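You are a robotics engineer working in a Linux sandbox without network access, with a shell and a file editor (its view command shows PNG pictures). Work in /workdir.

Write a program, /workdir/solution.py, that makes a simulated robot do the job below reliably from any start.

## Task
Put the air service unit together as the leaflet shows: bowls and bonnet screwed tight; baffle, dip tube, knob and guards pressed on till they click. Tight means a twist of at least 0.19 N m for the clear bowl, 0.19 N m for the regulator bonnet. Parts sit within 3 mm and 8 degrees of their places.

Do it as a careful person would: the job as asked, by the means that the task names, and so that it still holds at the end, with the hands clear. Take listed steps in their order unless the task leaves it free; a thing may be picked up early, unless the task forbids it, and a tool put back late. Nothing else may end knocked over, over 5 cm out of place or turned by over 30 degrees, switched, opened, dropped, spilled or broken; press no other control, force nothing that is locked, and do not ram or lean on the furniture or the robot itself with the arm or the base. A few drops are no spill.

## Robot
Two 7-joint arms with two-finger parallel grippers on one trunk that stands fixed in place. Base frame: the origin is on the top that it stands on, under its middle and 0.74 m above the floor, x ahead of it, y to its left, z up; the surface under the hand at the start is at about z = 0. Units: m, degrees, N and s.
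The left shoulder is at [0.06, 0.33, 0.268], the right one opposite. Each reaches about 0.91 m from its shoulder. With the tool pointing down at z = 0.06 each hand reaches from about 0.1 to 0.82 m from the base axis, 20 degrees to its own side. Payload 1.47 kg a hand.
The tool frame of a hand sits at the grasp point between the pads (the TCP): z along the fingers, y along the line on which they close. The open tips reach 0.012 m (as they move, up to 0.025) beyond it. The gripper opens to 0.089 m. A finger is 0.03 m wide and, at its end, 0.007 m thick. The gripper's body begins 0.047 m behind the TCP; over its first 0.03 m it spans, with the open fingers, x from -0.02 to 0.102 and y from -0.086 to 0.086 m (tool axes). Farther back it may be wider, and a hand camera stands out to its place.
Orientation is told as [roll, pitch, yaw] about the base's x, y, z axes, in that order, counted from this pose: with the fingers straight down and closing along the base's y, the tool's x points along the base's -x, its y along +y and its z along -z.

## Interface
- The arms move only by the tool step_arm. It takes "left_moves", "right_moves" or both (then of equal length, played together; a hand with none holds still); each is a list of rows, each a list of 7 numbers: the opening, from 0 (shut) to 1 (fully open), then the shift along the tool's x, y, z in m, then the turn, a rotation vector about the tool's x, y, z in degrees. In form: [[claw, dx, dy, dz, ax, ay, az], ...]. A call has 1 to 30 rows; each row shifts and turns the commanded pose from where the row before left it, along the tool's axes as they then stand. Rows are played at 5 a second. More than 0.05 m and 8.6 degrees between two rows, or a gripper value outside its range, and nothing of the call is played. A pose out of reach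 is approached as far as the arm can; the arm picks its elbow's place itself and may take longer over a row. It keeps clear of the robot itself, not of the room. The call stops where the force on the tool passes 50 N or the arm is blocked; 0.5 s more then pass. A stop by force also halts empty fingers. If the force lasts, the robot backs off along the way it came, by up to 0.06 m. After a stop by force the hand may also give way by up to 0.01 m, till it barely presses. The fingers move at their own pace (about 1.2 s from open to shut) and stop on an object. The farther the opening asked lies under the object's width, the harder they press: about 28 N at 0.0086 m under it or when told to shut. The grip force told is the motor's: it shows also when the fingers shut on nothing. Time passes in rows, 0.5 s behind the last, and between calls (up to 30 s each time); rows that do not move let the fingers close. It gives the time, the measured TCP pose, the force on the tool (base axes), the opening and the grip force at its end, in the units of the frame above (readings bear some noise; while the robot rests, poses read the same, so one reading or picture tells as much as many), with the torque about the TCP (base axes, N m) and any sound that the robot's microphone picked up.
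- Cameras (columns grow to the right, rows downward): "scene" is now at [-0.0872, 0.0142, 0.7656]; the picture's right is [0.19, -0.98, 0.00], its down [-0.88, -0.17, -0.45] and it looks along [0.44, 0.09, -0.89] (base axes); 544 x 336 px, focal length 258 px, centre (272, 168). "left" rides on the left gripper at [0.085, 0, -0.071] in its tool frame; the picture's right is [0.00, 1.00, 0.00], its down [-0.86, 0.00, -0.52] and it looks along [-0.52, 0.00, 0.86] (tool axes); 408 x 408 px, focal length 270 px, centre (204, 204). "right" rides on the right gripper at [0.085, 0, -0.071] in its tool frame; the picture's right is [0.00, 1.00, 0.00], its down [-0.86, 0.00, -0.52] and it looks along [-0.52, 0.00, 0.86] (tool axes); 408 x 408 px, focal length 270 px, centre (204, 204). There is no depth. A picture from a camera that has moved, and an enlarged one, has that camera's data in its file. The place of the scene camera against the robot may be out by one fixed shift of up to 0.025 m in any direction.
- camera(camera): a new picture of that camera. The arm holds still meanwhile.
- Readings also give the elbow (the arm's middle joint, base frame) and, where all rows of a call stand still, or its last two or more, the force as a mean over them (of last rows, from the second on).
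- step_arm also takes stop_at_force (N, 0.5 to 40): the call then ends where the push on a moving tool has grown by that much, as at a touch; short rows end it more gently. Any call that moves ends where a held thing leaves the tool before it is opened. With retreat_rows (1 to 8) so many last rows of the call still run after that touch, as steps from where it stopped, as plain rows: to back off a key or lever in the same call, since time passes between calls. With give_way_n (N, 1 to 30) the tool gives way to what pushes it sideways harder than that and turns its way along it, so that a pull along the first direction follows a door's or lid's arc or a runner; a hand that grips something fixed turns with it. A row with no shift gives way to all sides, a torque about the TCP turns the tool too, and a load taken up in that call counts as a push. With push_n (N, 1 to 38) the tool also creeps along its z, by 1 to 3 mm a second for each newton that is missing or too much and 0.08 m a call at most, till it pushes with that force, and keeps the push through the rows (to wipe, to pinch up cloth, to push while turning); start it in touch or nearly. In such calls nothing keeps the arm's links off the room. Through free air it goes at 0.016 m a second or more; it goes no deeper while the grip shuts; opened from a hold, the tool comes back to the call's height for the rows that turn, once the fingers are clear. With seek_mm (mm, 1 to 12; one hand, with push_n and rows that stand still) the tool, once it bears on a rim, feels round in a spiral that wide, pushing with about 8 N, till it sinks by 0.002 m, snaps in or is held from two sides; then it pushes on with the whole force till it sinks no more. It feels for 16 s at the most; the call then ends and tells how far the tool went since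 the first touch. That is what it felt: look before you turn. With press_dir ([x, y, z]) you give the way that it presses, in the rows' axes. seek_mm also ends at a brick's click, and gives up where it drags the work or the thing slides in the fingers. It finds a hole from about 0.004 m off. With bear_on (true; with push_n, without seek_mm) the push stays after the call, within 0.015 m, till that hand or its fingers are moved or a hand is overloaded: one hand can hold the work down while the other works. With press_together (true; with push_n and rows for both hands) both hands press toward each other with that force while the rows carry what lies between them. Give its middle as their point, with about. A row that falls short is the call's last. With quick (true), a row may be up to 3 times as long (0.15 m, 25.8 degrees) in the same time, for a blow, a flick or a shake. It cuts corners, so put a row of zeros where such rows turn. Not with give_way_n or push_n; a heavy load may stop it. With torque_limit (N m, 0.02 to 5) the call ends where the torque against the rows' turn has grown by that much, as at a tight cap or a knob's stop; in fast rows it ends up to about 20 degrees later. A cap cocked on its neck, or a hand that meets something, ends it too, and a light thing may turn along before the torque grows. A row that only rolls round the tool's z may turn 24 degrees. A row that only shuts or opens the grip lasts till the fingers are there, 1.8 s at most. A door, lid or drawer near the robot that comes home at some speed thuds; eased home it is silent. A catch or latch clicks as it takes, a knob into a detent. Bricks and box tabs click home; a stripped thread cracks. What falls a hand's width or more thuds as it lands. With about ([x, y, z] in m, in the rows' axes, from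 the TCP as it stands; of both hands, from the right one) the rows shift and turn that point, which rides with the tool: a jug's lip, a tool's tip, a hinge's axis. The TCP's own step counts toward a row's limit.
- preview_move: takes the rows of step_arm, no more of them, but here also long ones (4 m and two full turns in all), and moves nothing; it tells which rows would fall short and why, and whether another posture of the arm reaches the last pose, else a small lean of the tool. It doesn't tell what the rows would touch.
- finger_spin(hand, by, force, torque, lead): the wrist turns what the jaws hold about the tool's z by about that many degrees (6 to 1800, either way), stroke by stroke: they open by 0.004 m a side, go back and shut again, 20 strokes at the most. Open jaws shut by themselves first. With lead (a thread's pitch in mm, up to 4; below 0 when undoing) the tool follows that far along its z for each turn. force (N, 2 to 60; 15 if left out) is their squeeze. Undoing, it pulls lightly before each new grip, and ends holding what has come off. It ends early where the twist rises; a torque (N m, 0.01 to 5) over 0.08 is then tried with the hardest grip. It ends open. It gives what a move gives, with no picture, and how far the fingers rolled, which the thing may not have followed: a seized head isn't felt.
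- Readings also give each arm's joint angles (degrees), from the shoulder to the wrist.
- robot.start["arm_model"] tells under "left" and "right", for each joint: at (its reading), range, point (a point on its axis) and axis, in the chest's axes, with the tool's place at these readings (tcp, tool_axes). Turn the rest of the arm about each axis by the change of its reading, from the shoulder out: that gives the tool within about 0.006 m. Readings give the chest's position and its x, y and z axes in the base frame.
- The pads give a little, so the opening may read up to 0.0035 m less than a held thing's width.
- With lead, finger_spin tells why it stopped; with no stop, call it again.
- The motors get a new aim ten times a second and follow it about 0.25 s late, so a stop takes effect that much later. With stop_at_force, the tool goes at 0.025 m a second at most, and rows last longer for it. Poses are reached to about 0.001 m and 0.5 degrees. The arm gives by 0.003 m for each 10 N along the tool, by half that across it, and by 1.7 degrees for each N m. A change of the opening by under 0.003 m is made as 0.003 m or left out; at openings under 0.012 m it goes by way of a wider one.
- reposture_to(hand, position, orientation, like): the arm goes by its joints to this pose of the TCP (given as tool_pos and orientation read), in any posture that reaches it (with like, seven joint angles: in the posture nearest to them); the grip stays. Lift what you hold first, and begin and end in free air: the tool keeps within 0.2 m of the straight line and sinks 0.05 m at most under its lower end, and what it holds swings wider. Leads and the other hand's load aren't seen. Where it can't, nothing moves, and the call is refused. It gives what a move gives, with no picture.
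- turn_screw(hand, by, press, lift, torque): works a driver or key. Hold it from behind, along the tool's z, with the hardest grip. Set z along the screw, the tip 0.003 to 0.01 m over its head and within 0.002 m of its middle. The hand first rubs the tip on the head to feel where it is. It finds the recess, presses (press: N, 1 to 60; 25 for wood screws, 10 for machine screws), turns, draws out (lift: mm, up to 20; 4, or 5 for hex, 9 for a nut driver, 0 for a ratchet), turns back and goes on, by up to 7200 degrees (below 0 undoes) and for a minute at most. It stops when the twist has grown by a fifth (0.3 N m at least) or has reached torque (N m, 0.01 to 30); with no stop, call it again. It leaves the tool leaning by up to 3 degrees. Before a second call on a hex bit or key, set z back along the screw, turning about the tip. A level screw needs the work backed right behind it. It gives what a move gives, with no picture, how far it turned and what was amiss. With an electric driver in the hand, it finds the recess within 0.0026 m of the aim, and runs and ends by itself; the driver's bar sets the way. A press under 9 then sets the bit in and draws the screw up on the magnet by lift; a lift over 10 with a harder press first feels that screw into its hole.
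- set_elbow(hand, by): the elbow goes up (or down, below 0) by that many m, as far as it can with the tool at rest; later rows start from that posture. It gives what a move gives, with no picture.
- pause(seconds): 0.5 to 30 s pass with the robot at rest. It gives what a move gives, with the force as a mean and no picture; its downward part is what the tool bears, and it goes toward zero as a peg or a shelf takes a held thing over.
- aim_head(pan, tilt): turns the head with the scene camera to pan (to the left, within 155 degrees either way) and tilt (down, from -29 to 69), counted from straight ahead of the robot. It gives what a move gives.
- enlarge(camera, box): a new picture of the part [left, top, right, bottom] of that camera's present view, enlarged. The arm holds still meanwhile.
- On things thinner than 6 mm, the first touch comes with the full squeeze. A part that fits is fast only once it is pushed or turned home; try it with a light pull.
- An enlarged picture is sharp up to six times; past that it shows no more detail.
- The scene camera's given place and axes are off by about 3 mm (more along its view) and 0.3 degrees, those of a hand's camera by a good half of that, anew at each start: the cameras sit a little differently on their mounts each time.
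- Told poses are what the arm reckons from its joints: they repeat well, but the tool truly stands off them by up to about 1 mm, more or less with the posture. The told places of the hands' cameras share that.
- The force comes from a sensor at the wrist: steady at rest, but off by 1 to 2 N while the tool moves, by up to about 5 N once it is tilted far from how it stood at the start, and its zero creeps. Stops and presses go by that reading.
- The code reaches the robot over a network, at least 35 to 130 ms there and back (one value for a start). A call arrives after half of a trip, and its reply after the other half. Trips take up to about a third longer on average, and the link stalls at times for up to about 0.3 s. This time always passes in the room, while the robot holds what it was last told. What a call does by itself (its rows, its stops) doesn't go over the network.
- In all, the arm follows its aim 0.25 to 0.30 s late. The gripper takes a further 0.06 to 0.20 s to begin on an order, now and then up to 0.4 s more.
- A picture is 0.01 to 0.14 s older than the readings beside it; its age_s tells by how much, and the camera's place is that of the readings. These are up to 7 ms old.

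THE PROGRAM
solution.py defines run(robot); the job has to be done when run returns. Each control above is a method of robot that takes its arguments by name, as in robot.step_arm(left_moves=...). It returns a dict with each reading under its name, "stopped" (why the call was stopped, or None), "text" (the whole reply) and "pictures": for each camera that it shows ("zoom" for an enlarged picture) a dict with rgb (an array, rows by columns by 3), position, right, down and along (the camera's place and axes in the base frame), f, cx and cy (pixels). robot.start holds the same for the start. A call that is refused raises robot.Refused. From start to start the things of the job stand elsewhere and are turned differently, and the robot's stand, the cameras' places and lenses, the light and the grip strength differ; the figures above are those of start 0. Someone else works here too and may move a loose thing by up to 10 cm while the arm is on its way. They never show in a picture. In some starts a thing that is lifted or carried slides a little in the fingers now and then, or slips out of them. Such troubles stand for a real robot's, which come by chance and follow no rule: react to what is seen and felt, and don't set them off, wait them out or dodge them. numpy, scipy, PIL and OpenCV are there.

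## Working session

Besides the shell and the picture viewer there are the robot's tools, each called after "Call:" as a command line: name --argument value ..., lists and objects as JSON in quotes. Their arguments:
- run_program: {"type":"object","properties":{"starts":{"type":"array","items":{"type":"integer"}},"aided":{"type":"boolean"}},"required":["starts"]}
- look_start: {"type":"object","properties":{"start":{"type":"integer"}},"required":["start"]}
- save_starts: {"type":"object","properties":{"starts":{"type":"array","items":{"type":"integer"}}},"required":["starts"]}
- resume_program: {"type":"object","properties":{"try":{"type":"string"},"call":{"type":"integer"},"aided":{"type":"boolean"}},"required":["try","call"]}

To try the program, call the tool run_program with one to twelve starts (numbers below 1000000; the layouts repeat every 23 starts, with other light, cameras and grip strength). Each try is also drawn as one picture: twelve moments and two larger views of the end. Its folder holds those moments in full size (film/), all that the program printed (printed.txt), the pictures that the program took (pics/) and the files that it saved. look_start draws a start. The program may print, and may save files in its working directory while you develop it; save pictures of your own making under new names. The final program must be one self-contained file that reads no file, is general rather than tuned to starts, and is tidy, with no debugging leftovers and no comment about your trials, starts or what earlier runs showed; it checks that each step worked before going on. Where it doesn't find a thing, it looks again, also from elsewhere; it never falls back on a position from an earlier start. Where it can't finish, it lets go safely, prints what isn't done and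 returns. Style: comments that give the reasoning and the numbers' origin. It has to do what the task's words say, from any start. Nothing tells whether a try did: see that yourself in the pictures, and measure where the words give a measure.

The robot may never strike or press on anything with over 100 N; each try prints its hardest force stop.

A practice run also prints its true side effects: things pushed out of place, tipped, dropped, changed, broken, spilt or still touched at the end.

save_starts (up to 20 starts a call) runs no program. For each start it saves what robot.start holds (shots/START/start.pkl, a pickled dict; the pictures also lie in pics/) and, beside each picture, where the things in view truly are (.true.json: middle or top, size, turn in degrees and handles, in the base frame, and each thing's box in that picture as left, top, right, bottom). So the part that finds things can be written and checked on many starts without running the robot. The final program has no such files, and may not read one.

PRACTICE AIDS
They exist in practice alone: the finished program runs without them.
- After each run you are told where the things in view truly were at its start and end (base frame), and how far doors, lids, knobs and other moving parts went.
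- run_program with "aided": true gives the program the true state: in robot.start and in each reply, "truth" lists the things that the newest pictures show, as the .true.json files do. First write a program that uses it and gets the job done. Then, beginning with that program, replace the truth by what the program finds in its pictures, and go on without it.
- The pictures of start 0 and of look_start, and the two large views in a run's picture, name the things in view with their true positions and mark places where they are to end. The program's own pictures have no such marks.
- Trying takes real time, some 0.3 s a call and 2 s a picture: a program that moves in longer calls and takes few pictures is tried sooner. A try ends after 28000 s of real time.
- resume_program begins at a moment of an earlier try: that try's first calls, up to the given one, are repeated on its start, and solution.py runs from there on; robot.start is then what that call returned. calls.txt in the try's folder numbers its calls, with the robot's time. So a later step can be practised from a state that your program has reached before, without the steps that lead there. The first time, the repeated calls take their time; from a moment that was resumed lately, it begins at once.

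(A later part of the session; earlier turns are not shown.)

```bash
cd /workdir && cat src/40_room.py src/50_arm.py
```

```text
# ---------------------------------------------------------------- the bench

# The unit's stations lie on a row 88.5 mm apart; each is a turned boss on a block 56 mm high.
STATION_Y = dict(filter=0.0885, regulator=0.0, oiler=-0.0885)
STATION_SHAPES = dict(
    filter=Shape((18.3, 56), (18.3, 65.5), (17.8, 66), (4, 66), (4, 118), (2.7, 119.5)),
    regulator=Shape((25, 56), (25, 72), (20.8, 72), (20.8, 81.3), (20.1, 82)),
    oiler=Shape((18.3, 56), (18.3, 65.5), (17.8, 66), (3, 66), (3, 79.3), (1.8, 80.5)))
# The bright rims that mark the stations in a picture: station, radius, height.
RIMS = (("filter", 0.0178, 0.066), ("oiler", 0.0178, 0.066),
        ("regulator", 0.0201, 0.082), ("regulator", 0.0077, 0.0805))
PLATE = np.array([0.040, 0.151, 0.006])
LEAFLET_LEAN, LEAFLET_HALF_WIDTH, LEAFLET_LENGTH = 26.0, 0.21, 0.296
# The robot's own mast: its foot, the bracket on it and the pole that leans back.
MAST = [Rod((0, 0, 0), (0, 0, 0.092), 0.048), Box((-0.115, -0.028, 0.088), (0.071, 0.028, 0.115)),
        Rod((-0.01, 0, 0.11), (-0.2, 0, 0.72), 0.024), Box((-0.22, -0.07, 0.69), (-0.04, 0.07, 0.86))]


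class Room:
    """The unit, the bench round it and the parts on it. The unit's axes have their origin under
    the regulator, x toward the leaflet and y toward the filter."""

    def __init__(self, origin, axes):
        self.origin, self.axes, self.parts = origin, axes, []
        self.leaflet = np.array([0.166, 0.025, 0.0])   # middle of its lower edge, in the unit's axes
        self.mat = np.array([[-0.43, -0.6], [0.39, 0.6]])   # walls stand on its far and left edges

    def place(self, points):
        return self.origin + np.asarray(points, float) @ self.axes.T

    def local(self, points):
        return (points - self.origin) @ self.axes

    def station(self, name):
        return self.place([0, STATION_Y[name], 0])

    def box(self, low, high):
        return Box(low, high, self.origin, self.axes)

    def unit_solids(self):
        solids = [self.box(PLATE * [-1, -1, 0], PLATE), self.box((-0.031, -0.122, 0), (0.031, 0.122, 0.056)),
                  self.box((-0.011, -0.140, 0), (0.011, 0.140, 0.042)),       # air ports
                  self.box((-0.047, -0.015, 0.010), (0, 0.015, 0.042))]       # gauge
        for name, shape in STATION_SHAPES.items():
            solids += shape.solids(self.station(name), Z)
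        return solids

    def leaflet_solid(self):
        return Box((0, -LEAFLET_HALF_WIDTH, 0), (0.08, LEAFLET_HALF_WIDTH, LEAFLET_LENGTH),
                   self.place(self.leaflet), self.axes @ turn(Y, LEAFLET_LEAN))

    def solids(self, skip=None):
        """All that an arm must keep off, the table's top aside."""
        (_, right), (back, left) = self.mat
        solids = self.unit_solids() + [
            self.leaflet_solid(),
            self.box(self.leaflet + [0.05, -LEAFLET_HALF_WIDTH, 0], self.leaflet + [0.2, LEAFLET_HALF_WIDTH, 0.1]),
            self.box((back, -2, -1), (2, 2, 2)), self.box((-2, left, -1), (2, 2, 2)),
            # The next bench, with someone else's small parts and leaflet on it.
            self.box((-0.4, -2, 0), (back, right - 0.03, 0.08)), self.box((0.08, -2, 0), (back, right - 0.1, 0.33))]
        for part in self.parts:
            if part is not skip and part.base is not None and part.hand is None:
                solids += part.solids()
        return solids

    def rim_edges(self, pitch, rims=RIMS):
        """Points and tangents of the stations' rims, in the unit's axes."""
        found = []
        for name, radius, z in rims:
            a = np.linspace(0, 2 * np.pi, max(16, int(2 * np.pi * radius / pitch)), endpoint=False)
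            found.append(np.stack([radius * np.cos(a), radius * np.sin(a) + STATION_Y[name], z + 0 * a,
                                   -np.sin(a), np.cos(a), 0 * a], 1))
        return np.vstack(found)[:, :3], np.vstack(found)[:, 3:]


def polygon_edges(corners, pitch):
    """Points and tangents along a chain of corners."""
    points, tangents = [], []
    for a, b in zip(corners[:-1], corners[1:]):
        points.append(spaced(a, b, max(3, int(norm(b - a) / pitch)))[1:-1])
        tangents.append(np.tile(unit(b - a), (len(points[-1]), 1)))
    return np.vstack(points), np.vstack(tangents)


# ---------------------------------------------------------------- the arms

FULL_GAP = 0.089
HALF_FINGER = 0.016   # half a finger's width


def tip_reach(gap):
    """How far the tips stand beyond the TCP: the fingers swing on links 55 mm long, and reach
    farthest (25.7 mm) at an opening of 18 mm."""
    return 0.0257 - 0.055 + math.sqrt(0.055 ** 2 - ((gap - 0.018) / 2) ** 2)


def gripper_balls(gap):
    """Balls (x, y, z, radius in the tool's axes) that fill the gripper at this opening."""
    tip, pad = tip_reach(gap), gap / 2
    knuckle = (0.048 + 0.36 * gap, -0.040 - 0.33 * gap)
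    side = [(x, pad + 0.0035, tip - z, 0.004) for x in np.linspace(-0.013, 0.013, 5)
            for z in (0.003, 0.009, 0.016, 0.024, 0.033, 0.042)]
    side += [(0, pad + 0.007, tip - z, 0.008) for z in (0.018, 0.028, 0.038)]
    side += [(0, y, z, 0.012) for y, z in spaced((pad + 0.009, tip - 0.047), knuckle, 4)]
    side += [(x, y, -0.055, 0.009) for x in (-0.015, 0.015) for y in (0.008, 0.025, 0.042)]
    side += [(0, 0.030, -0.072, 0.025), (0, 0.022, -0.100, 0.032), (0, 0.015, -0.130, 0.037)]
    middle = [(0, 0, -0.072, 0.025), (-0.045, 0, -0.099, 0.027),   # palm, and the box on its back
              (0.094, 0, -0.081, 0.021), (0.07, 0, -0.097, 0.01), (0.05, 0, -0.11, 0.01)]   # camera
    return np.vstack([side, np.array(side) * [1, -1, 1, 1], middle])


def carried(balls, positions, axes):
    """The centres of tool-fixed balls for a batch of tool poses."""
    return positions[:, None] + balls[:, :3] @ axes.transpose(0, 2, 1)


def nearest(a, a_radii, b, b_radii):
    """The least gap between two sets of balls, for each member of a batch."""
    square = (a * a).sum(-1)[..., :, None] + (b * b).sum(-1)[..., None, :] - 2 * a @ np.swapaxes(b, -1, -2)
    return (np.sqrt(np.maximum(square, 0)) - a_radii[:, None] - b_radii).min((-1, -2))


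class Chain:
    """An arm's joints, from the model that the robot tells; works on batches of postures."""

    COLUMN, UPPER, FORE, WRIST = slice(0, 7), slice(7, 13), slice(13, 26), slice(26, 31)

    def __init__(self, start, side):
        model, chest = start["arm_model"][side], np.array(start["chest axes"]).T
        self.at, (self.low, self.high) = np.array(model["at"]), np.array(model["range"]).T
        self.points = np.array(model["point"]) @ chest.T + start["chest position"]
        self.joints = np.array([unit(a) for a in model["axis"]]) @ chest.T
        self.tcp = chest @ model["tcp"] + start["chest position"]
        self.tool = Rotation.from_matrix(chest @ np.array(model["tool_axes"]).T).as_matrix()
        self.mirror = -1 if side == "left" else 1

    def forward(self, postures):
        """Joint points, joint axes, TCP and tool axes."""
        postures = np.atleast_2d(postures)
        rotation, shift = np.tile(np.eye(3), (len(postures), 1, 1)), np.zeros((len(postures), 3))
        points, joints = np.empty((2, len(postures), 7, 3))
        for j, (point, joint) in enumerate(zip(self.points, self.joints)):
            points[:, j], joints[:, j] = rotation @ point + shift, rotation @ joint
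            by, cross = np.radians(postures[:, j] - self.at[j])[:, None, None], np.cross(np.eye(3), joint)
            rotation = rotation @ (np.eye(3) + np.sin(by) * cross + (1 - np.cos(by)) * (cross @ cross))
            shift = points[:, j] - rotation @ point
        return points, joints, rotation @ self.tcp + shift, rotation @ self.tool

    def solve(self, positions, axes, postures, rounds=25):
        """Damped Newton steps to these tool poses. The third joint, which swings the elbow, is kept."""
        postures, free = np.array(postures, float), [0, 1, 3, 4, 5, 6]
        for _ in range(rounds):
            points, joints, tcp, tool = self.forward(postures)
            twist = Rotation.from_matrix(axes @ tool.transpose(0, 2, 1)).as_rotvec()
            miss = np.hstack([positions - tcp, 0.3 * twist])
            slopes = np.concatenate([np.cross(joints, tcp[:, None] - points), 0.3 * joints], 2)[:, free]
            step = np.linalg.solve(slopes @ slopes.transpose(0, 2, 1) + 1e-4 * np.eye(6), slopes @ miss[..., None])[..., 0]
            postures[:, free] += np.degrees(step / np.maximum(1, 2 * np.abs(step).max(1, keepdims=True)))
        postures[:, ::2] = (postures[:, ::2] + 180) % 360 - 180
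        inside = ((postures > self.low + 6) & (postures < self.high - 6)).all(1)
        return postures, inside & (np.linalg.norm(miss, axis=1) < 5e-4)

    def postures(self, positions, axes, swings):
        """Elbow-up postures that reach these poses, and the number of the pose that each reaches."""
        wrists = positions - 0.25 * axes[:, :, 2] - self.points[0]
        bearings = self.mirror * np.degrees(np.arctan2(wrists[:, 1], wrists[:, 0]))
        seeds = [(bearing - s, -10, s, 125, roll, 65, 0) for bearing in bearings for s in swings for roll in (-45, 45)]
        which = np.repeat(np.arange(len(positions)), 2 * len(swings))
        found, good = self.solve(positions[which], axes[which], seeds)
        good[1::2] &= ~(good[::2] & (np.abs(found[::2] - found[1::2]).max(1) < 2))
        return found[good], which[good]

    def balls(self, postures):
        """Balls that fill the arm (the links sit beside their joints), and the tool's pose."""
        points, joints, tcp, tool = self.forward(postures)
        shoulder, elbow, wrist, flange = points[:, 1], points[:, 3], points[:, 4], points[:, 6]
        up, fore = (points[:, 2] - shoulder) / 0.293, joints[:, 4] * self.mirror
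        a, b, c = (joints[:, j] * self.mirror for j in (1, 3, 5))
        links = [(shoulder - 0.23 * Z, shoulder, 0.052, 6), (shoulder - 0.02 * a, shoulder, 0.052, 1),
                 (shoulder + 0.085 * a, shoulder + 0.085 * a + 0.12 * up, 0.052, 3),
                 (shoulder + 0.13 * up, shoulder + 0.23 * up, 0.052, 3),
                 (elbow + 0.02 * b, elbow - 0.085 * b, 0.052, 3),
                 (elbow - 0.08 * b + 0.05 * fore, wrist - 0.25 * fore - 0.075 * b, 0.05, 2),
                 (wrist - 0.26 * fore, wrist - 0.14 * fore, 0.045, 4),
                 (wrist - 0.11 * fore - 0.045 * c, wrist - 0.07 * c, 0.04, 4),
                 (wrist, flange - 0.095 * tool[:, :, 2], 0.047, 3), (flange - 0.05 * tool[:, :, 2], flange, 0.042, 2)]
        centres = np.stack([p + k * (q - p) for p, q, _, n in links for k in np.linspace(0, 1, n)], 1)
        return centres, np.concatenate([[r] * n for _, _, r, n in links]), tcp, tool


class Hand:
    """One arm with its gripper and camera. `aim` is the commanded pose, which the robot keeps from
    call to call; the tool itself rests up to a millimetre off it."""

    def __init__(self, link, side):
        self.link, self.side, self.chain = link, side, Chain(link.reply, side)
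        self.room = self.other = self.part = None
        self.aim, self.opening = self.pose, FULL_GAP
        self.fix, self.unit = np.zeros(6), None
        self.lens = Picture(link.reply["pictures"][side])
        position, axes = self.pose
        self.camera = axes.T @ (self.lens.eye - position), axes.T @ self.lens.axes

    def reading(self, name):
        return np.array(self.link.reply[f"{self.side}_{name}"], float)

    @property
    def pose(self):
        turned = Rotation.from_euler("xyz", self.reading("orientation"), degrees=True)
        return self.reading("tool_pos"), turned.as_matrix() @ TOOL_DOWN

    @property
    def posture(self):
        return self.reading("joint angles")

    @property
    def gap(self):
        return float(self.reading("finger_gap"))

    # -- seeing

    def view(self, pose=None):
        position, axes = self.pose if pose is None else pose
        return View(position + axes @ self.camera[0], axes @ self.camera[1], self.lens.f,
                    self.lens.middle, self.lens.size, self.fix)

    def look(self, points=None):
        """A picture from this hand, enlarged round the points if some are given."""
        return self.link.picture(self.side, self.fix, None if points is None else self.view().box_round(points))

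    def fingers(self):
        position, axes = self.pose
        tip, pad = tip_reach(self.gap), self.gap / 2
        return [Box((-HALF_FINGER, y, -0.05), (HALF_FINGER, y + 0.010, tip), position, axes)
                for y in (pad, -pad - 0.010)]

    # -- keeping clear

    def tool_balls(self, gap=None):
        balls = gripper_balls(self.gap if gap is None else gap)
        if self.part is None:
            return balls
        points = self.part.shape.surface(*self.part.grip, around=10).reshape(-1, 3)
        return np.vstack([balls, np.hstack([points, np.full((len(points), 1), 2 * MM)])])

    def body(self, posture=None, with_tool=True):
        """The centres and radii of all this arm's balls."""
        centres, radii, tcp, tool = self.chain.balls(self.posture if posture is None else posture)
        balls = self.tool_balls()[:None if with_tool else 0]
        return np.vstack([centres[0], carried(balls, tcp, tool)[0]]), np.concatenate([radii, balls[:, 3]])

    def tool_slack(self, positions, axes, balls, skip=None, table=True):
        """How far the gripper stays from things at each of these poses."""
        centres = carried(balls, positions, axes)
        gaps = distance_to(self.room.solids(skip), centres)
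        gaps = np.minimum(gaps, distance_to(MAST, centres) - 0.008)
        if table:
            gaps = np.minimum(gaps, centres[..., 2])
        return (gaps - balls[:, 3]).min(1)

    def arm_slack(self, postures, balls, other=None):
        """How far the arm stays from the room, from itself and from the other arm, less a margin
        for the coarseness of its balls."""
        centres, radii, tcp, tool = self.chain.balls(postures)
        moving, wrist, inner = slice(Chain.UPPER.start, None), Chain.WRIST, slice(0, Chain.UPPER.stop)
        gaps = np.minimum(distance_to(self.room.solids() + MAST, centres[:, moving], 0.15), centres[:, moving, 2])
        slack = (gaps - radii[moving]).min(1) - 0.008
        coarse = balls[(balls[:, 3] > 5 * MM) | (np.arange(len(balls)) % 3 == 0)]
        hand = np.concatenate([centres[:, wrist], carried(coarse, tcp, tool)], 1)
        sizes = np.concatenate([radii[wrist], coarse[:, 3]])
        slack = np.minimum(slack, nearest(hand, sizes, centres[:, inner], radii[inner]) - 0.012)
        slack = np.minimum(slack, nearest(hand[:, 5:], sizes[5:], centres[:, Chain.FORE], radii[Chain.FORE]) - 0.012)
        whole = np.concatenate([centres[:, Chain.UPPER.start:wrist.start], hand], 1)
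        sizes = np.concatenate([radii[Chain.UPPER.start:wrist.start], sizes])
        return np.minimum(slack, nearest(whole, sizes, *(other or self.other.body())) - 0.012)

    def slack(self, postures, gap=None):
        balls = self.tool_balls(gap)
        _, _, tcp, tool = self.chain.forward(postures)
        return np.minimum(self.arm_slack(postures, balls), self.tool_slack(tcp, tool, balls))

    def strain(self, postures):
        """A cost for postures that are twisted, near a joint's end, near a singular wrist or far away."""
        room_left = np.minimum(postures - self.chain.low, self.chain.high - postures)
        return (np.abs(postures[:, 2]) / 150 + np.maximum(0, np.abs(postures[:, 4]) - 70) / 60
                + np.maximum(0, 20 - room_left).sum(1) / 15 + np.maximum(0, 20 - np.abs(postures[:, 5])) / 20
                + np.abs(postures - self.posture).max(1) / 600)

    def options(self, positions, axes, swings=(0, -35, 35, -70, 70), gap=None, least=0.015):
        """Clear postures for free-air poses: (cost, number of the pose, posture), best first."""
        postures, which = self.chain.postures(np.array(positions), np.array(axes), swings)
        if not len(postures):
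            return []
        slack = self.slack(postures, gap)
        cost = self.strain(postures) + np.maximum(0, 0.04 - slack) * 25
        return [(cost[i], which[i], postures[i]) for i in np.argsort(cost) if slack[i] > least]

    # -- moving through free air

    def route(self, goal):
        """A chain of postures to the goal with clear joint-space lines between them. The lines of a
        random road map are checked only as the shortest way comes to need them."""
        start, pace = self.posture, np.array([0.5, 0.5, 0.35, 0.4, 0.25, 0.25, 0.1]) * math.pi / 180
        ends = self.slack(np.array([start, goal]))

        def clear(a, b):
            way = spaced(a, b, int(np.abs(b - a) @ pace / 0.012) + 2)
            need = np.minimum(0.02, np.minimum(ends[0] - 0.002 + 0.05 * np.abs(way - start) @ pace,
                                               ends[1] - 0.002 + 0.05 * np.abs(way - goal) @ pace))
            return (self.slack(way) > need).all()

        if clear(start, goal):
            return [goal]
        _, _, tcp, tool = self.chain.forward(np.array([start, goal] * 2))
        lifted, good = self.chain.solve(tcp + np.outer([0.07, 0.07, 0.16, 0.16], Z), tool, [start, goal] * 2)
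        dice = np.random.default_rng(0)
        for spread in (15, 30, 50):
            nodes = start + dice.random((90, 1)) * (goal - start) + dice.normal(0, spread, (90, 7))
            nodes = np.clip(nodes - [0, 0, 0, spread / 2, 0, 0, 0], self.chain.low + 8, self.chain.high - 8)
            nodes = np.vstack([start, goal, lifted[good], nodes[self.slack(nodes) > 0.025]])
            length, known = np.abs(nodes[:, None] - nodes) @ pace + 0.15, set()
            for _ in range(150):
                before = dijkstra(length, indices=1, return_predecessors=True)[1]
                if before[0] < 0:
                    break
                way = [0]
                while way[-1] != 1:
                    way.append(before[way[-1]])
                for a, b in zip(way, way[1:]):
                    if (a, b) not in known and not clear(nodes[a], nodes[b]):
                        length[a, b] = length[b, a] = 0
                        break
                    known.add((a, b))
                else:
                    return list(nodes[way[1:]])
        raise Trouble(f"the {self.side} arm finds no clear way")

    def travel(self, goal, pose=None):
        """Go to a posture; `pose` is the tool's exact pose there."""
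        route = self.route(goal)
        while route:
            _, _, tcp, tool = self.chain.forward(spaced(self.posture, route[0], 9))
            # The robot takes a joint-space line only if the tool stays near the straight one.
            bulge = np.linalg.norm(tcp - spaced(tcp[0], tcp[-1], 9), axis=1).max()
            if bulge > 0.12 or tcp[:, 2].min() < min(tcp[0, 2], tcp[-1, 2]) - 0.03:
                route.insert(0, (self.posture + route[0]) / 2)
                continue
            posture = route.pop(0)
            position, axes = (tcp[-1], tool[-1]) if route or pose is None else pose
            angles = Rotation.from_matrix(axes @ TOOL_DOWN).as_euler("xyz", degrees=True)
            self.link.call("reposture_to", hand=self.side, position=position.tolist(),
                           orientation=angles.tolist(), like=posture.tolist())
            self.aim = position, axes
            if self.link.reply["stopped"] or norm(self.pose[0] - position) > 0.01:
                self.aim = self.pose
                raise Trouble(f"the {self.side} arm was stopped on its way")

    def go(self, positions, axes, costs=None, **how):
        """Go to the best of these free-air poses that can be reached, and tell its number."""
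        options = self.options(positions, axes, **how)
        if costs is not None:
            options.sort(key=lambda option: option[0] + costs[option[1]])
        for _, k, posture in options[:5]:
            try:
                self.travel(posture, (positions[k], axes[k]))
                return k
            except Trouble:
                continue
        raise Trouble(f"the {self.side} hand can't get where it should")

    # -- moving along straight lines

    def rows(self, position, axes, step):
        start, facing = self.aim
        twist = Rotation.from_matrix(facing.T @ axes).as_rotvec(degrees=True)
        count = max(1, math.ceil(norm(position - start) / step), math.ceil(norm(twist) / 7))
        each, rows = Rotation.from_rotvec(twist / count, degrees=True).as_matrix(), []
        for _ in range(count):
            rows.append([self.opening / FULL_GAP, *(facing.T @ (position - start) / count), *(twist / count)])
            facing = facing @ each
        return np.array(rows).tolist()

    def play(self, rows, **how):
        return self.link.call("step_arm", **{f"{self.side}_moves": rows}, **how)

    def move(self, position, axes=None, step=0.02, **how):
        """Move in a straight line; tells whether the tool got there without being stopped."""
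        start, axes = self.aim[0], self.aim[1] if axes is None else axes
        rows = self.rows(position, axes, step)
        for first in range(0, len(rows), 30):
            if self.play(rows[first:first + 30], **how)["stopped"]:
                # A stop leaves the aim on the line, as far along as the tool got.
                way = (position - start) / max(norm(position - start), 1e-9)
                along = start + way * np.dot(self.pose[0] - start, way)
                self.aim = (along, axes) if angle(axes[:, 0], self.pose[1][:, 0]) < 1 else self.pose
                break
        else:
            self.aim = position, axes
        if norm(self.pose[0] - self.aim[0]) > 0.012:
            self.aim = self.pose
            return False
        return not self.link.reply["stopped"]

    def advance(self, distance, **how):
        """Move along the fingers."""
        return self.move(self.aim[0] + distance * self.aim[1][:, 2], **how)

    def open(self, gap):
        self.opening = float(np.clip(gap, 0, FULL_GAP))
        self.play([[self.opening / FULL_GAP, 0, 0, 0, 0, 0, 0]])


class Link:
    """The robot's controls, with the newest reply and the sounds heard so far."""

    def __init__(self, robot):
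        self.robot, self.reply, self.sounds = robot, robot.start, []

    def call(self, control, **arguments):
        try:
            reply = getattr(self.robot, control)(**arguments)
        except self.robot.Refused as refusal:
            raise Trouble(f"{control} was refused: {refusal}") from None
        self.reply = {**self.reply, **reply}
        self.sounds += [line for line in reply["text"].splitlines() if line.startswith("sound")]
        return reply

    def picture(self, camera, fix, box=None):
        if box is None:
            return Picture(self.call("camera", camera=camera)["pictures"][camera], fix)
        return Picture(self.call("enlarge", camera=camera, box=box)["pictures"]["zoom"], fix)
```

```bash
cd /workdir && cat src/60_setup.py dev/log.py dev/e5.py dev/util.py dev/mont.py
```

```text
# ---------------------------------------------------------------- finding the unit

def top_view(picture, z, low, high, pitch):
    """The picture laid flat on the level z: rows run along x, columns along y."""
    xs, ys = np.arange(low[0], high[0], pitch), np.arange(low[1], high[1], pitch)
    points = np.stack(np.broadcast_arrays(xs[:, None], ys, z), -1)
    return picture.colours(picture.pixels(points)), points


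def guess_unit(picture):
    """Match the unit's top (three pale blocks with bright bosses, dark joints between them)
    against the picture. Returns the match's quality, the unit's origin and its axes."""
    pitch = 0.002
    colours, points = top_view(picture, 0.056, (0.05, -0.6), (0.75, 0.6), pitch)
    grey = np.log(colours.mean(2) + 20)
    best = (-1,)
    for yaw in range(-32, 33, 4):
        offsets = np.stack(np.broadcast_arrays(np.arange(-45, 46)[:, None], np.arange(-70, 71), 0), -1) * pitch
        x, y, _ = np.abs(offsets @ turn(Z, yaw)).transpose(2, 0, 1)
        pattern = np.where((y > 0.034) & (y < 0.055), -1.5, 0.0)
        pattern[np.hypot(x, np.minimum(y, np.abs(y - 0.0885))) < 0.015] = 0.3
        mask = ((x < 0.024) & (y < 0.118)).astype(np.float32)
        match = cv2.matchTemplate(grey, pattern.astype(np.float32), cv2.TM_CCOEFF_NORMED, mask=mask)
        match[~np.isfinite(match) | (match > 1)] = 0
        row, column = np.unravel_index(match.argmax(), match.shape)
        best = max(best, (match[row, column], flat(points[row + 45, column + 70]), turn(Z, yaw)), key=lambda b: b[0])
    return best


def unit_edges(room, picture, pitch, rims=RIMS):
    """The visible edges of the unit's rims and plate, in its own axes."""
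    corners = PLATE * [[1, 1, 1], [1, -1, 1], [-1, -1, 1], [-1, 1, 1], [1, 1, 1]]
    points, tangents = room.rim_edges(pitch, rims)
    seen = picture.visible(room.place(points) + MM * Z, [])
    rim = points[seen], tangents[seen]
    points, tangents = polygon_edges(corners, 2 * pitch)
    seen = picture.visible(room.place(points), room.unit_solids()[1:])
    return rim, (points[seen], tangents[seen])


def fit_unit(room, picture, reach):
    """Where the picture puts the unit, starting from the room's idea: origin, axes, share of edges."""
    top = room.place([0, 0, 0.066])
    rim, plate = unit_edges(room, picture, 3 * picture.grain(top))
    points, tangents = (np.vstack(pair) for pair in zip(rim, plate))
    maps, tries = picture.edge_maps(), []
    for yaw in (-3, -1.5, 0, 1.5, 3):
        axes = turn(Z, yaw) @ room.axes
        shift, merit = picture.best_shift(maps, room.origin + points @ axes.T, tangents @ axes.T,
                                          int(reach / picture.grain(top)))
        tries.append((merit, picture.ground(picture.pixels(top) + shift, top[2]) - top + room.origin, axes))
    _, origin, axes = max(tries, key=lambda t: t[0])

    def model(_, shift, rotation):
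        return origin + shift + points @ (rotation @ axes).T, tangents @ (rotation @ axes).T

    freedoms = shifts([X, Y], 0.005) + shifts([unit(top - picture.eye)], 0.01) + turns([Z], 2)
    shift, rotation, share = fit_edges([picture], model, origin, freedoms, widths=(8, 6, 4, 3, 2, 2))
    return origin + shift, rotation @ axes, share


def adjust_camera(room, pictures):
    """Find together a hand camera's mounting error and the unit's place, from pictures taken round
    the unit. The prior is the told accuracy: about 2 mm and 0.2 degrees."""
    sigma = np.array([0.002] * 3 + [math.radians(0.2)] * 3 + [0.03, 0.03, 0.001, 0.05])
    origin, axes = room.origin, room.axes

    def apply(state):
        state = state * sigma
        room.origin, room.axes = origin + state[6:9], turn(Z, math.degrees(state[9])) @ axes
        for picture in pictures:
            picture.mount(state[:6])

    def misses(state):
        apply(state)
        gaps = [((picture.pixels(room.place(points)) - at) * normals).sum(1) for picture, points, at, normals in pairs]
        return np.concatenate([0.3 * np.tanh(np.concatenate(gaps) / 1.5), state * 0.1])

    state, starts = np.zeros(10), [fit_unit(room, picture, 0.012) for picture in pictures]
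    for width in (3, 3, 2):
        pairs, hits = [], []
        for picture, (own_origin, own_axes, _) in zip(pictures, starts):
            (points, tangents), _ = unit_edges(room, picture, 3 * picture.grain(room.place([0, 0, 0.066])))
            at, normals = picture.normals(own_origin + points @ own_axes.T, tangents @ own_axes.T)
            offset, contrast = picture.edges(at, normals, width)
            hit = (contrast > 3) & (np.abs(offset) < 1.5)
            pairs.append((picture, points[hit], (at + offset[:, None] * normals)[hit], normals[hit]))
            hits.append(hit.mean())
        state = least_squares(misses, state).x
        apply(state)
        starts = [(room.origin, room.axes, 0)] * len(pictures)
    return state[:6] * sigma[:6], min(hits)


class Bench:
    """The robot at its bench: finds the unit, sets the cameras right and parks the hands."""

    def __init__(self, robot):
        self.link = Link(robot)
        self.hands = left, right = Hand(self.link, "left"), Hand(self.link, "right")
        left.other, right.other = right, left
        self.room, self.head_shift = None, np.zeros(3)
        self.head = Picture(robot.start["pictures"]["scene"])

    def head_look(self, points=None, box=None):
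        box = box if points is None else self.head.box_round(points)
        picture = self.link.picture("scene", np.concatenate([self.head_shift @ self.head.told_axes, np.zeros(3)]), box)
        if box is None:
            picture.mount(np.concatenate([self.head_shift @ picture.told_axes, np.zeros(3)]))
            self.head = picture
        return picture

    def unit_outline(self):
        return self.room.place([(x, y, z) for x in (-0.06, 0.06) for y in (-0.175, 0.175) for z in (0, 0.08)])

    def find_unit(self):
        for pan, tilt in ((None, None), (0, 60), (25, 55), (-25, 55)):
            if pan is not None:
                self.link.call("aim_head", pan=pan, tilt=tilt)
                self.head_look()
            quality, origin, axes = guess_unit(self.head)
            self.room = Room(origin, axes)
            origin, axes, share = fit_unit(self.room, self.head_look(self.unit_outline()), 0.02)
            log("unit", quality, origin, axes[0], share)
            if quality > 0.5 and share > 0.45:
                # The table is at z = 0, so a height found here is the head camera's own error.
                self.room.origin, self.room.axes = flat(origin), axes
                for hand in self.hands:
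                    hand.room = self.room
                return
        raise Trouble("the unit is not to be seen")

    def park(self, hand):
        """Hold the hand high at its own end of the bench, looking down on it."""
        side = -hand.chain.mirror
        y = np.clip(self.room.origin[1] + side * 0.36, -0.5, 0.5)
        spots = [(x, y - side * inward, 0.40) for inward in (0, 0.05, 0.1) for x in (0.36, 0.44)]
        if min(norm(hand.pose[0] - spot) for spot in spots) > 0.01:
            hand.go(np.array(spots), [frame(-Z, X)] * len(spots), costs=0.15 * np.arange(len(spots)))

    def calibrate(self, hand):
        """Look at the unit from four sides, turning about the regulator, and from two heights."""
        self.park(hand.other)
        for _ in range(2):
            pictures = []
            for yaw, height in ((135, 0.25), (45, 0.19), (-45, 0.25), (-135, 0.19), (0, 0.19)):
                above = self.room.place([0, 0, height])
                hand.go([above], [frame(-Z, self.room.axes @ heading(yaw * hand.chain.mirror))], swings=(0, -25, 25))
                pictures.append(hand.look(self.room.place([(0, y, 0.07) for y in (-0.125, 0.125)])))
                if len(pictures) == 1:
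                    origin, self.room.axes, _ = fit_unit(self.room, pictures[0], 0.035)
                    self.room.origin = flat(origin)
            hand.fix, share = adjust_camera(self.room, pictures)
            log("calibrate", hand.side, hand.fix[:3] * 1000, np.degrees(hand.fix[3:]), self.room.origin * 1000, self.room.axes[0], share)
            if share > 0.4:
                hand.unit = self.room.origin, self.room.axes
                return
        raise Trouble(f"the {hand.side} camera can't make out the unit")

    def calibrate_head(self):
        """The head camera may be out by a fixed shift: see where it puts the unit."""
        origin, _, share = fit_unit(self.room, self.head_look(self.unit_outline()), 0.035)
        if share > 0.4:
            self.head_shift = self.head_shift + self.room.origin - origin
        log("head", self.head_shift * 1000, share)
        self.head_look()


import pickle, time
def _fmt(a):
    if isinstance(a, (np.ndarray, list, tuple)):
        try: return str(np.round(np.array(a, float), 4 if np.abs(np.array(a, float)).max() < 1.01 else 2).tolist())
        except Exception: return str(a)
    if isinstance(a, (float, np.floating)): return '%.4f' % a
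    return str(a)
_CALLS = [0]
def log(*a):
    print('#%d' % _CALLS[0], ' '.join(_fmt(x) for x in a), flush=True)
_call = Link.call
def _counted(self, control, **k):
    _CALLS[0] += 1
    try: r = _call(self, control, **k)
    except Trouble as t:
        log('REFUSED', t, k); raise
    ex = [l for l in r['text'].split('\n') if not l.startswith(('left_', 'right_', 'chest', 'head', 'clock', 'left joints allow', 'right joints allow')) and 'cx and cy' not in l]
    if control not in ('camera', 'enlarge') and (ex or r['stopped']):
        s = k.get('hand') or ('left' if 'left_moves' in k else 'right')
        log('   ~', control, r['clock'], r[s + '_tool_pos'], 'F', r[s + '_force'], 'gap', r[s + '_finger_gap'], (r['stopped'] or '')[:110], [e[:260] for e in ex if e != r['stopped']])
    return r
Link.call = _counted
def run(robot):
    t=time.time()
    b=Bench(robot); b.find_unit()
    L,R=b.hands
    first,second=(L,R) if b.room.origin[1]>0 else (R,L)
    b.calibrate(first); b.calibrate(second); b.park(second)
    b.link.call('aim_head',pan=math.degrees(math.atan2(b.room.origin[1],0.6)),tilt=63)
    b.head_look(); b.calibrate_head()
    out=[]
    at=np.clip(b.head.pixels(b.room.place([(x,y,0) for x in (-0.40,0.33) for y in (-0.58,0.58)])),0,b.head.size)
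    lo,hi=at.min(0),at.max(0); size=b.head.size/2.6
    n=np.ceil((hi-lo-size)/(size*0.8)).astype(int)+1
    for u in np.linspace(lo[0],hi[0]-size[0],n[0]):
        for v in np.linspace(lo[1],hi[1]-size[1],n[1]):
            out.append(('head',b.head_look(box=[int(u),int(v),int(u+size[0]),int(v+size[1])]),b.link.reply.get('truth')))
    for h in b.hands:
        out.append((h.side,h.look(),b.link.reply.get('truth')))
    st=dict(origin=b.room.origin,axes=b.room.axes,bodies=[h.body() for h in b.hands],pics=[(n,dict(position=p.eye,right=p.axes[:,0],down=p.axes[:,1],along=p.axes[:,2],f=p.f,cx=p.middle[0],cy=p.middle[1],rgb=p.rgb),tr) for n,p,tr in out])
    pickle.dump(st,open('survey.pkl','wb'))
    log('time',time.time()-t,b.link.reply['clock'])
import pickle,json,glob,os,sys,time
from PIL import Image
def load(path):
    if os.path.exists(path+'.pkl'): return pickle.load(open(path+'.pkl','rb'))
    return dict(json.load(open(path+'.json')),rgb=np.array(Image.open(path+'.png').convert('RGB')))
def dots(pic,pts,col=(255,0,0),im=None):
    im=pic.rgb.copy() if im is None else im
    for u,v in pic.pixels(pts):
        if 0<=u<im.shape[1] and 0<=v<im.shape[0]: im[int(v),int(u)]=col
    return im
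def grid(tiles,cols,path='/workdir/pics/a.png',scale=1):
    h=max(t.shape[0] for t in tiles);w=max(t.shape[1] for t in tiles)
    W=np.zeros((h*((len(tiles)+cols-1)//cols),w*cols,3),np.uint8)
    for k,t in enumerate(tiles): W[k//cols*h:k//cols*h+t.shape[0],k%cols*w:k%cols*w+t.shape[1]]=t
    if scale!=1: W=cv2.resize(W,None,fx=scale,fy=scale,interpolation=cv2.INTER_AREA)
    Image.fromarray(W).save(path)
def label(im,t):
    im=np.ascontiguousarray(im); cv2.putText(im,t,(3,14),0,0.5,(255,0,255)); return im
import sys
from PIL import Image, ImageDraw
out, cols, size = sys.argv[1], int(sys.argv[2]), int(sys.argv[3])
fs = sys.argv[4:]
ims=[Image.open(f).convert('RGB') for f in fs]
h=int(size*ims[0].height/ims[0].width)
W=Image.new('RGB',(cols*size,((len(ims)+cols-1)//cols)*h))
for k,im in enumerate(ims):
    s=min(size/im.width,h/im.height)
    im=im.resize((int(im.width*s),int(im.height*s)),Image.LANCZOS)
    ImageDraw.Draw(im).text((3,3),fs[k].split('/')[-1][:-4],fill=(255,0,255))
    W.paste(im,((k%cols)*size,(k//cols)*h))
W.save(out)
```

View /workdir/start0/pics/000_scene.png

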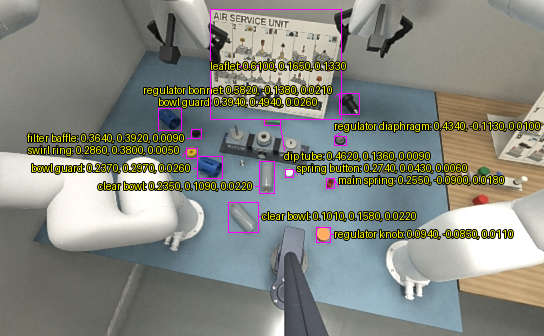

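```bash
cd /workdir && ls pics runs runs/008_start0 runs/008_start0/pics && cat runs/008_start0/printed.txt && cat shots/0/pics/000_scene.true.json | head -c 1500
```

```text
pics:
a.png
b.png
m0.png
m1.png

runs:
002_start0
003_start0
004_start0
005_start0
006_start0
007_start0
008_start0
008_start14

runs/008_start0:
calls.txt
film
film.png
pics
printed.txt
solution.py
survey.pkl

runs/008_start0/pics:
000_left.json
000_left.png
000_right.json
000_right.png
000_scene.json
000_scene.png
001_zoom.json
001_zoom.png
005_zoom.json
005_zoom.png
007_zoom.json
007_zoom.png
010_zoom.json
010_zoom.png
012_zoom.json
012_zoom.png
015_zoom.json
015_zoom.png
019_zoom.json
019_zoom.png
021_zoom.json
021_zoom.png
024_zoom.json
024_zoom.png
027_zoom.json
027_zoom.png
030_zoom.json
030_zoom.png
033_scene.json
033_scene.png
034_zoom.json
034_zoom.png
035_scene.json
035_scene.png
036_zoom.json
036_zoom.png
037_zoom.json
037_zoom.png
038_zoom.json
038_zoom.png
039_zoom.json
039_zoom.png
040_zoom.json
040_zoom.png
041_zoom.json
041_zoom.png
042_zoom.json
042_zoom.png
043_zoom.json
043_zoom.png
044_zoom.json
044_zoom.png
045_left.json
045_left.png
046_right.json
046_right.png
#1 unit 0.8392 [0.3596, 0.1286, -0.0049] [1.0, -0.0027, 0.0] 0.9897
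#12 calibrate left [0.2525, -0.4588, -0.2744] [-0.1209, 0.0419, -0.2589] [347.69, 139.39, 0.85] [1.0, -0.0055, 0.0] 0.9217
#23 calibrate right [-1.77, -0.44, 1.34] [-0.0513, 0.1244, -0.0658] [349.85, 140.12, -0.1] [1.0, -0.0041, 0.0] 0.8889
#27 head [-9.75, 11.48, 4.9] 0.9931
#39 time 38.3750 41.8000
{"time_s": 0.0, "things": [{"name": "swirl ring", "centre": [0.286, 0.38, 0.005], "size": [0.034, 0.034, 0.01], "yaw": 99.0, "tilt": 0, "foot_top_z": [0.0, 0.01], "box": [186, 148, 197, 158]}, {"name": "poppet spring", "centre": [0.278, 0.201, 0.008], "size": [0.015, 0.015, 0.015], "yaw": -73.0, "tilt": 0, "foot_top_z": [0.0, 0.015]}, {"name": "regulator diaphragm", "centre": [0.434, -0.113, 0.01], "size": [0.04, 0.04, 0.019], "yaw": 49.0, "tilt": 0, "foot_top_z": [0.0, 0.019], "box": [334, 136, 346, 145]}, {"name": "main spring", "centre": [0.255, -0.09, 0.018], "size": [0.021, 0.021, 0.036], "yaw": 69.0, "tilt": 0, "foot_top_z": [0.0, 0.036], "box": [326, 178, 334, 188]}, {"name": "spring button", "centre": [0.274, 0.043, 0.006], "size": [0.026, 0.026, 0.011], "yaw": -44.0, "tilt": 0, "foot_top_z": [0.0, 0.011], "box": [285, 169, 293, 177]}, {"name": "filter baffle", "centre": [0.364, 0.392, 0.009], "size": [0.032, 0.032, 0.017], "yaw": 163.0, "tilt": 0, "foot_top_z": [0.0, 0.017], "box": [191, 129, 201, 138]}, {"name": "clear bowl", "centre": [0.235, 0.109, 0.022], "size": [0.044, 0.044, 0.099], "yaw": -171.0, "tilt": 90, "foot_top_z": [0.0, 0.044], "box": [259, 161, 274, 193]}, {"name": "bowl guard", "centre": [0.394, 0.494, 0.026], "size": [0.051, 0.051, 0.064], "yaw": -119.0, "tilt": 90, "foot_top_z": [0.0, 0.051], "box": [158, 108, 181, 130]}, {"name": "clear bowl", "centre": [0.101, 0.158, 0.022], "size": [0.044, 0.044, 0.099], "yaw": 54.0, "tilt": 90, "foot_top_z":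 [
```

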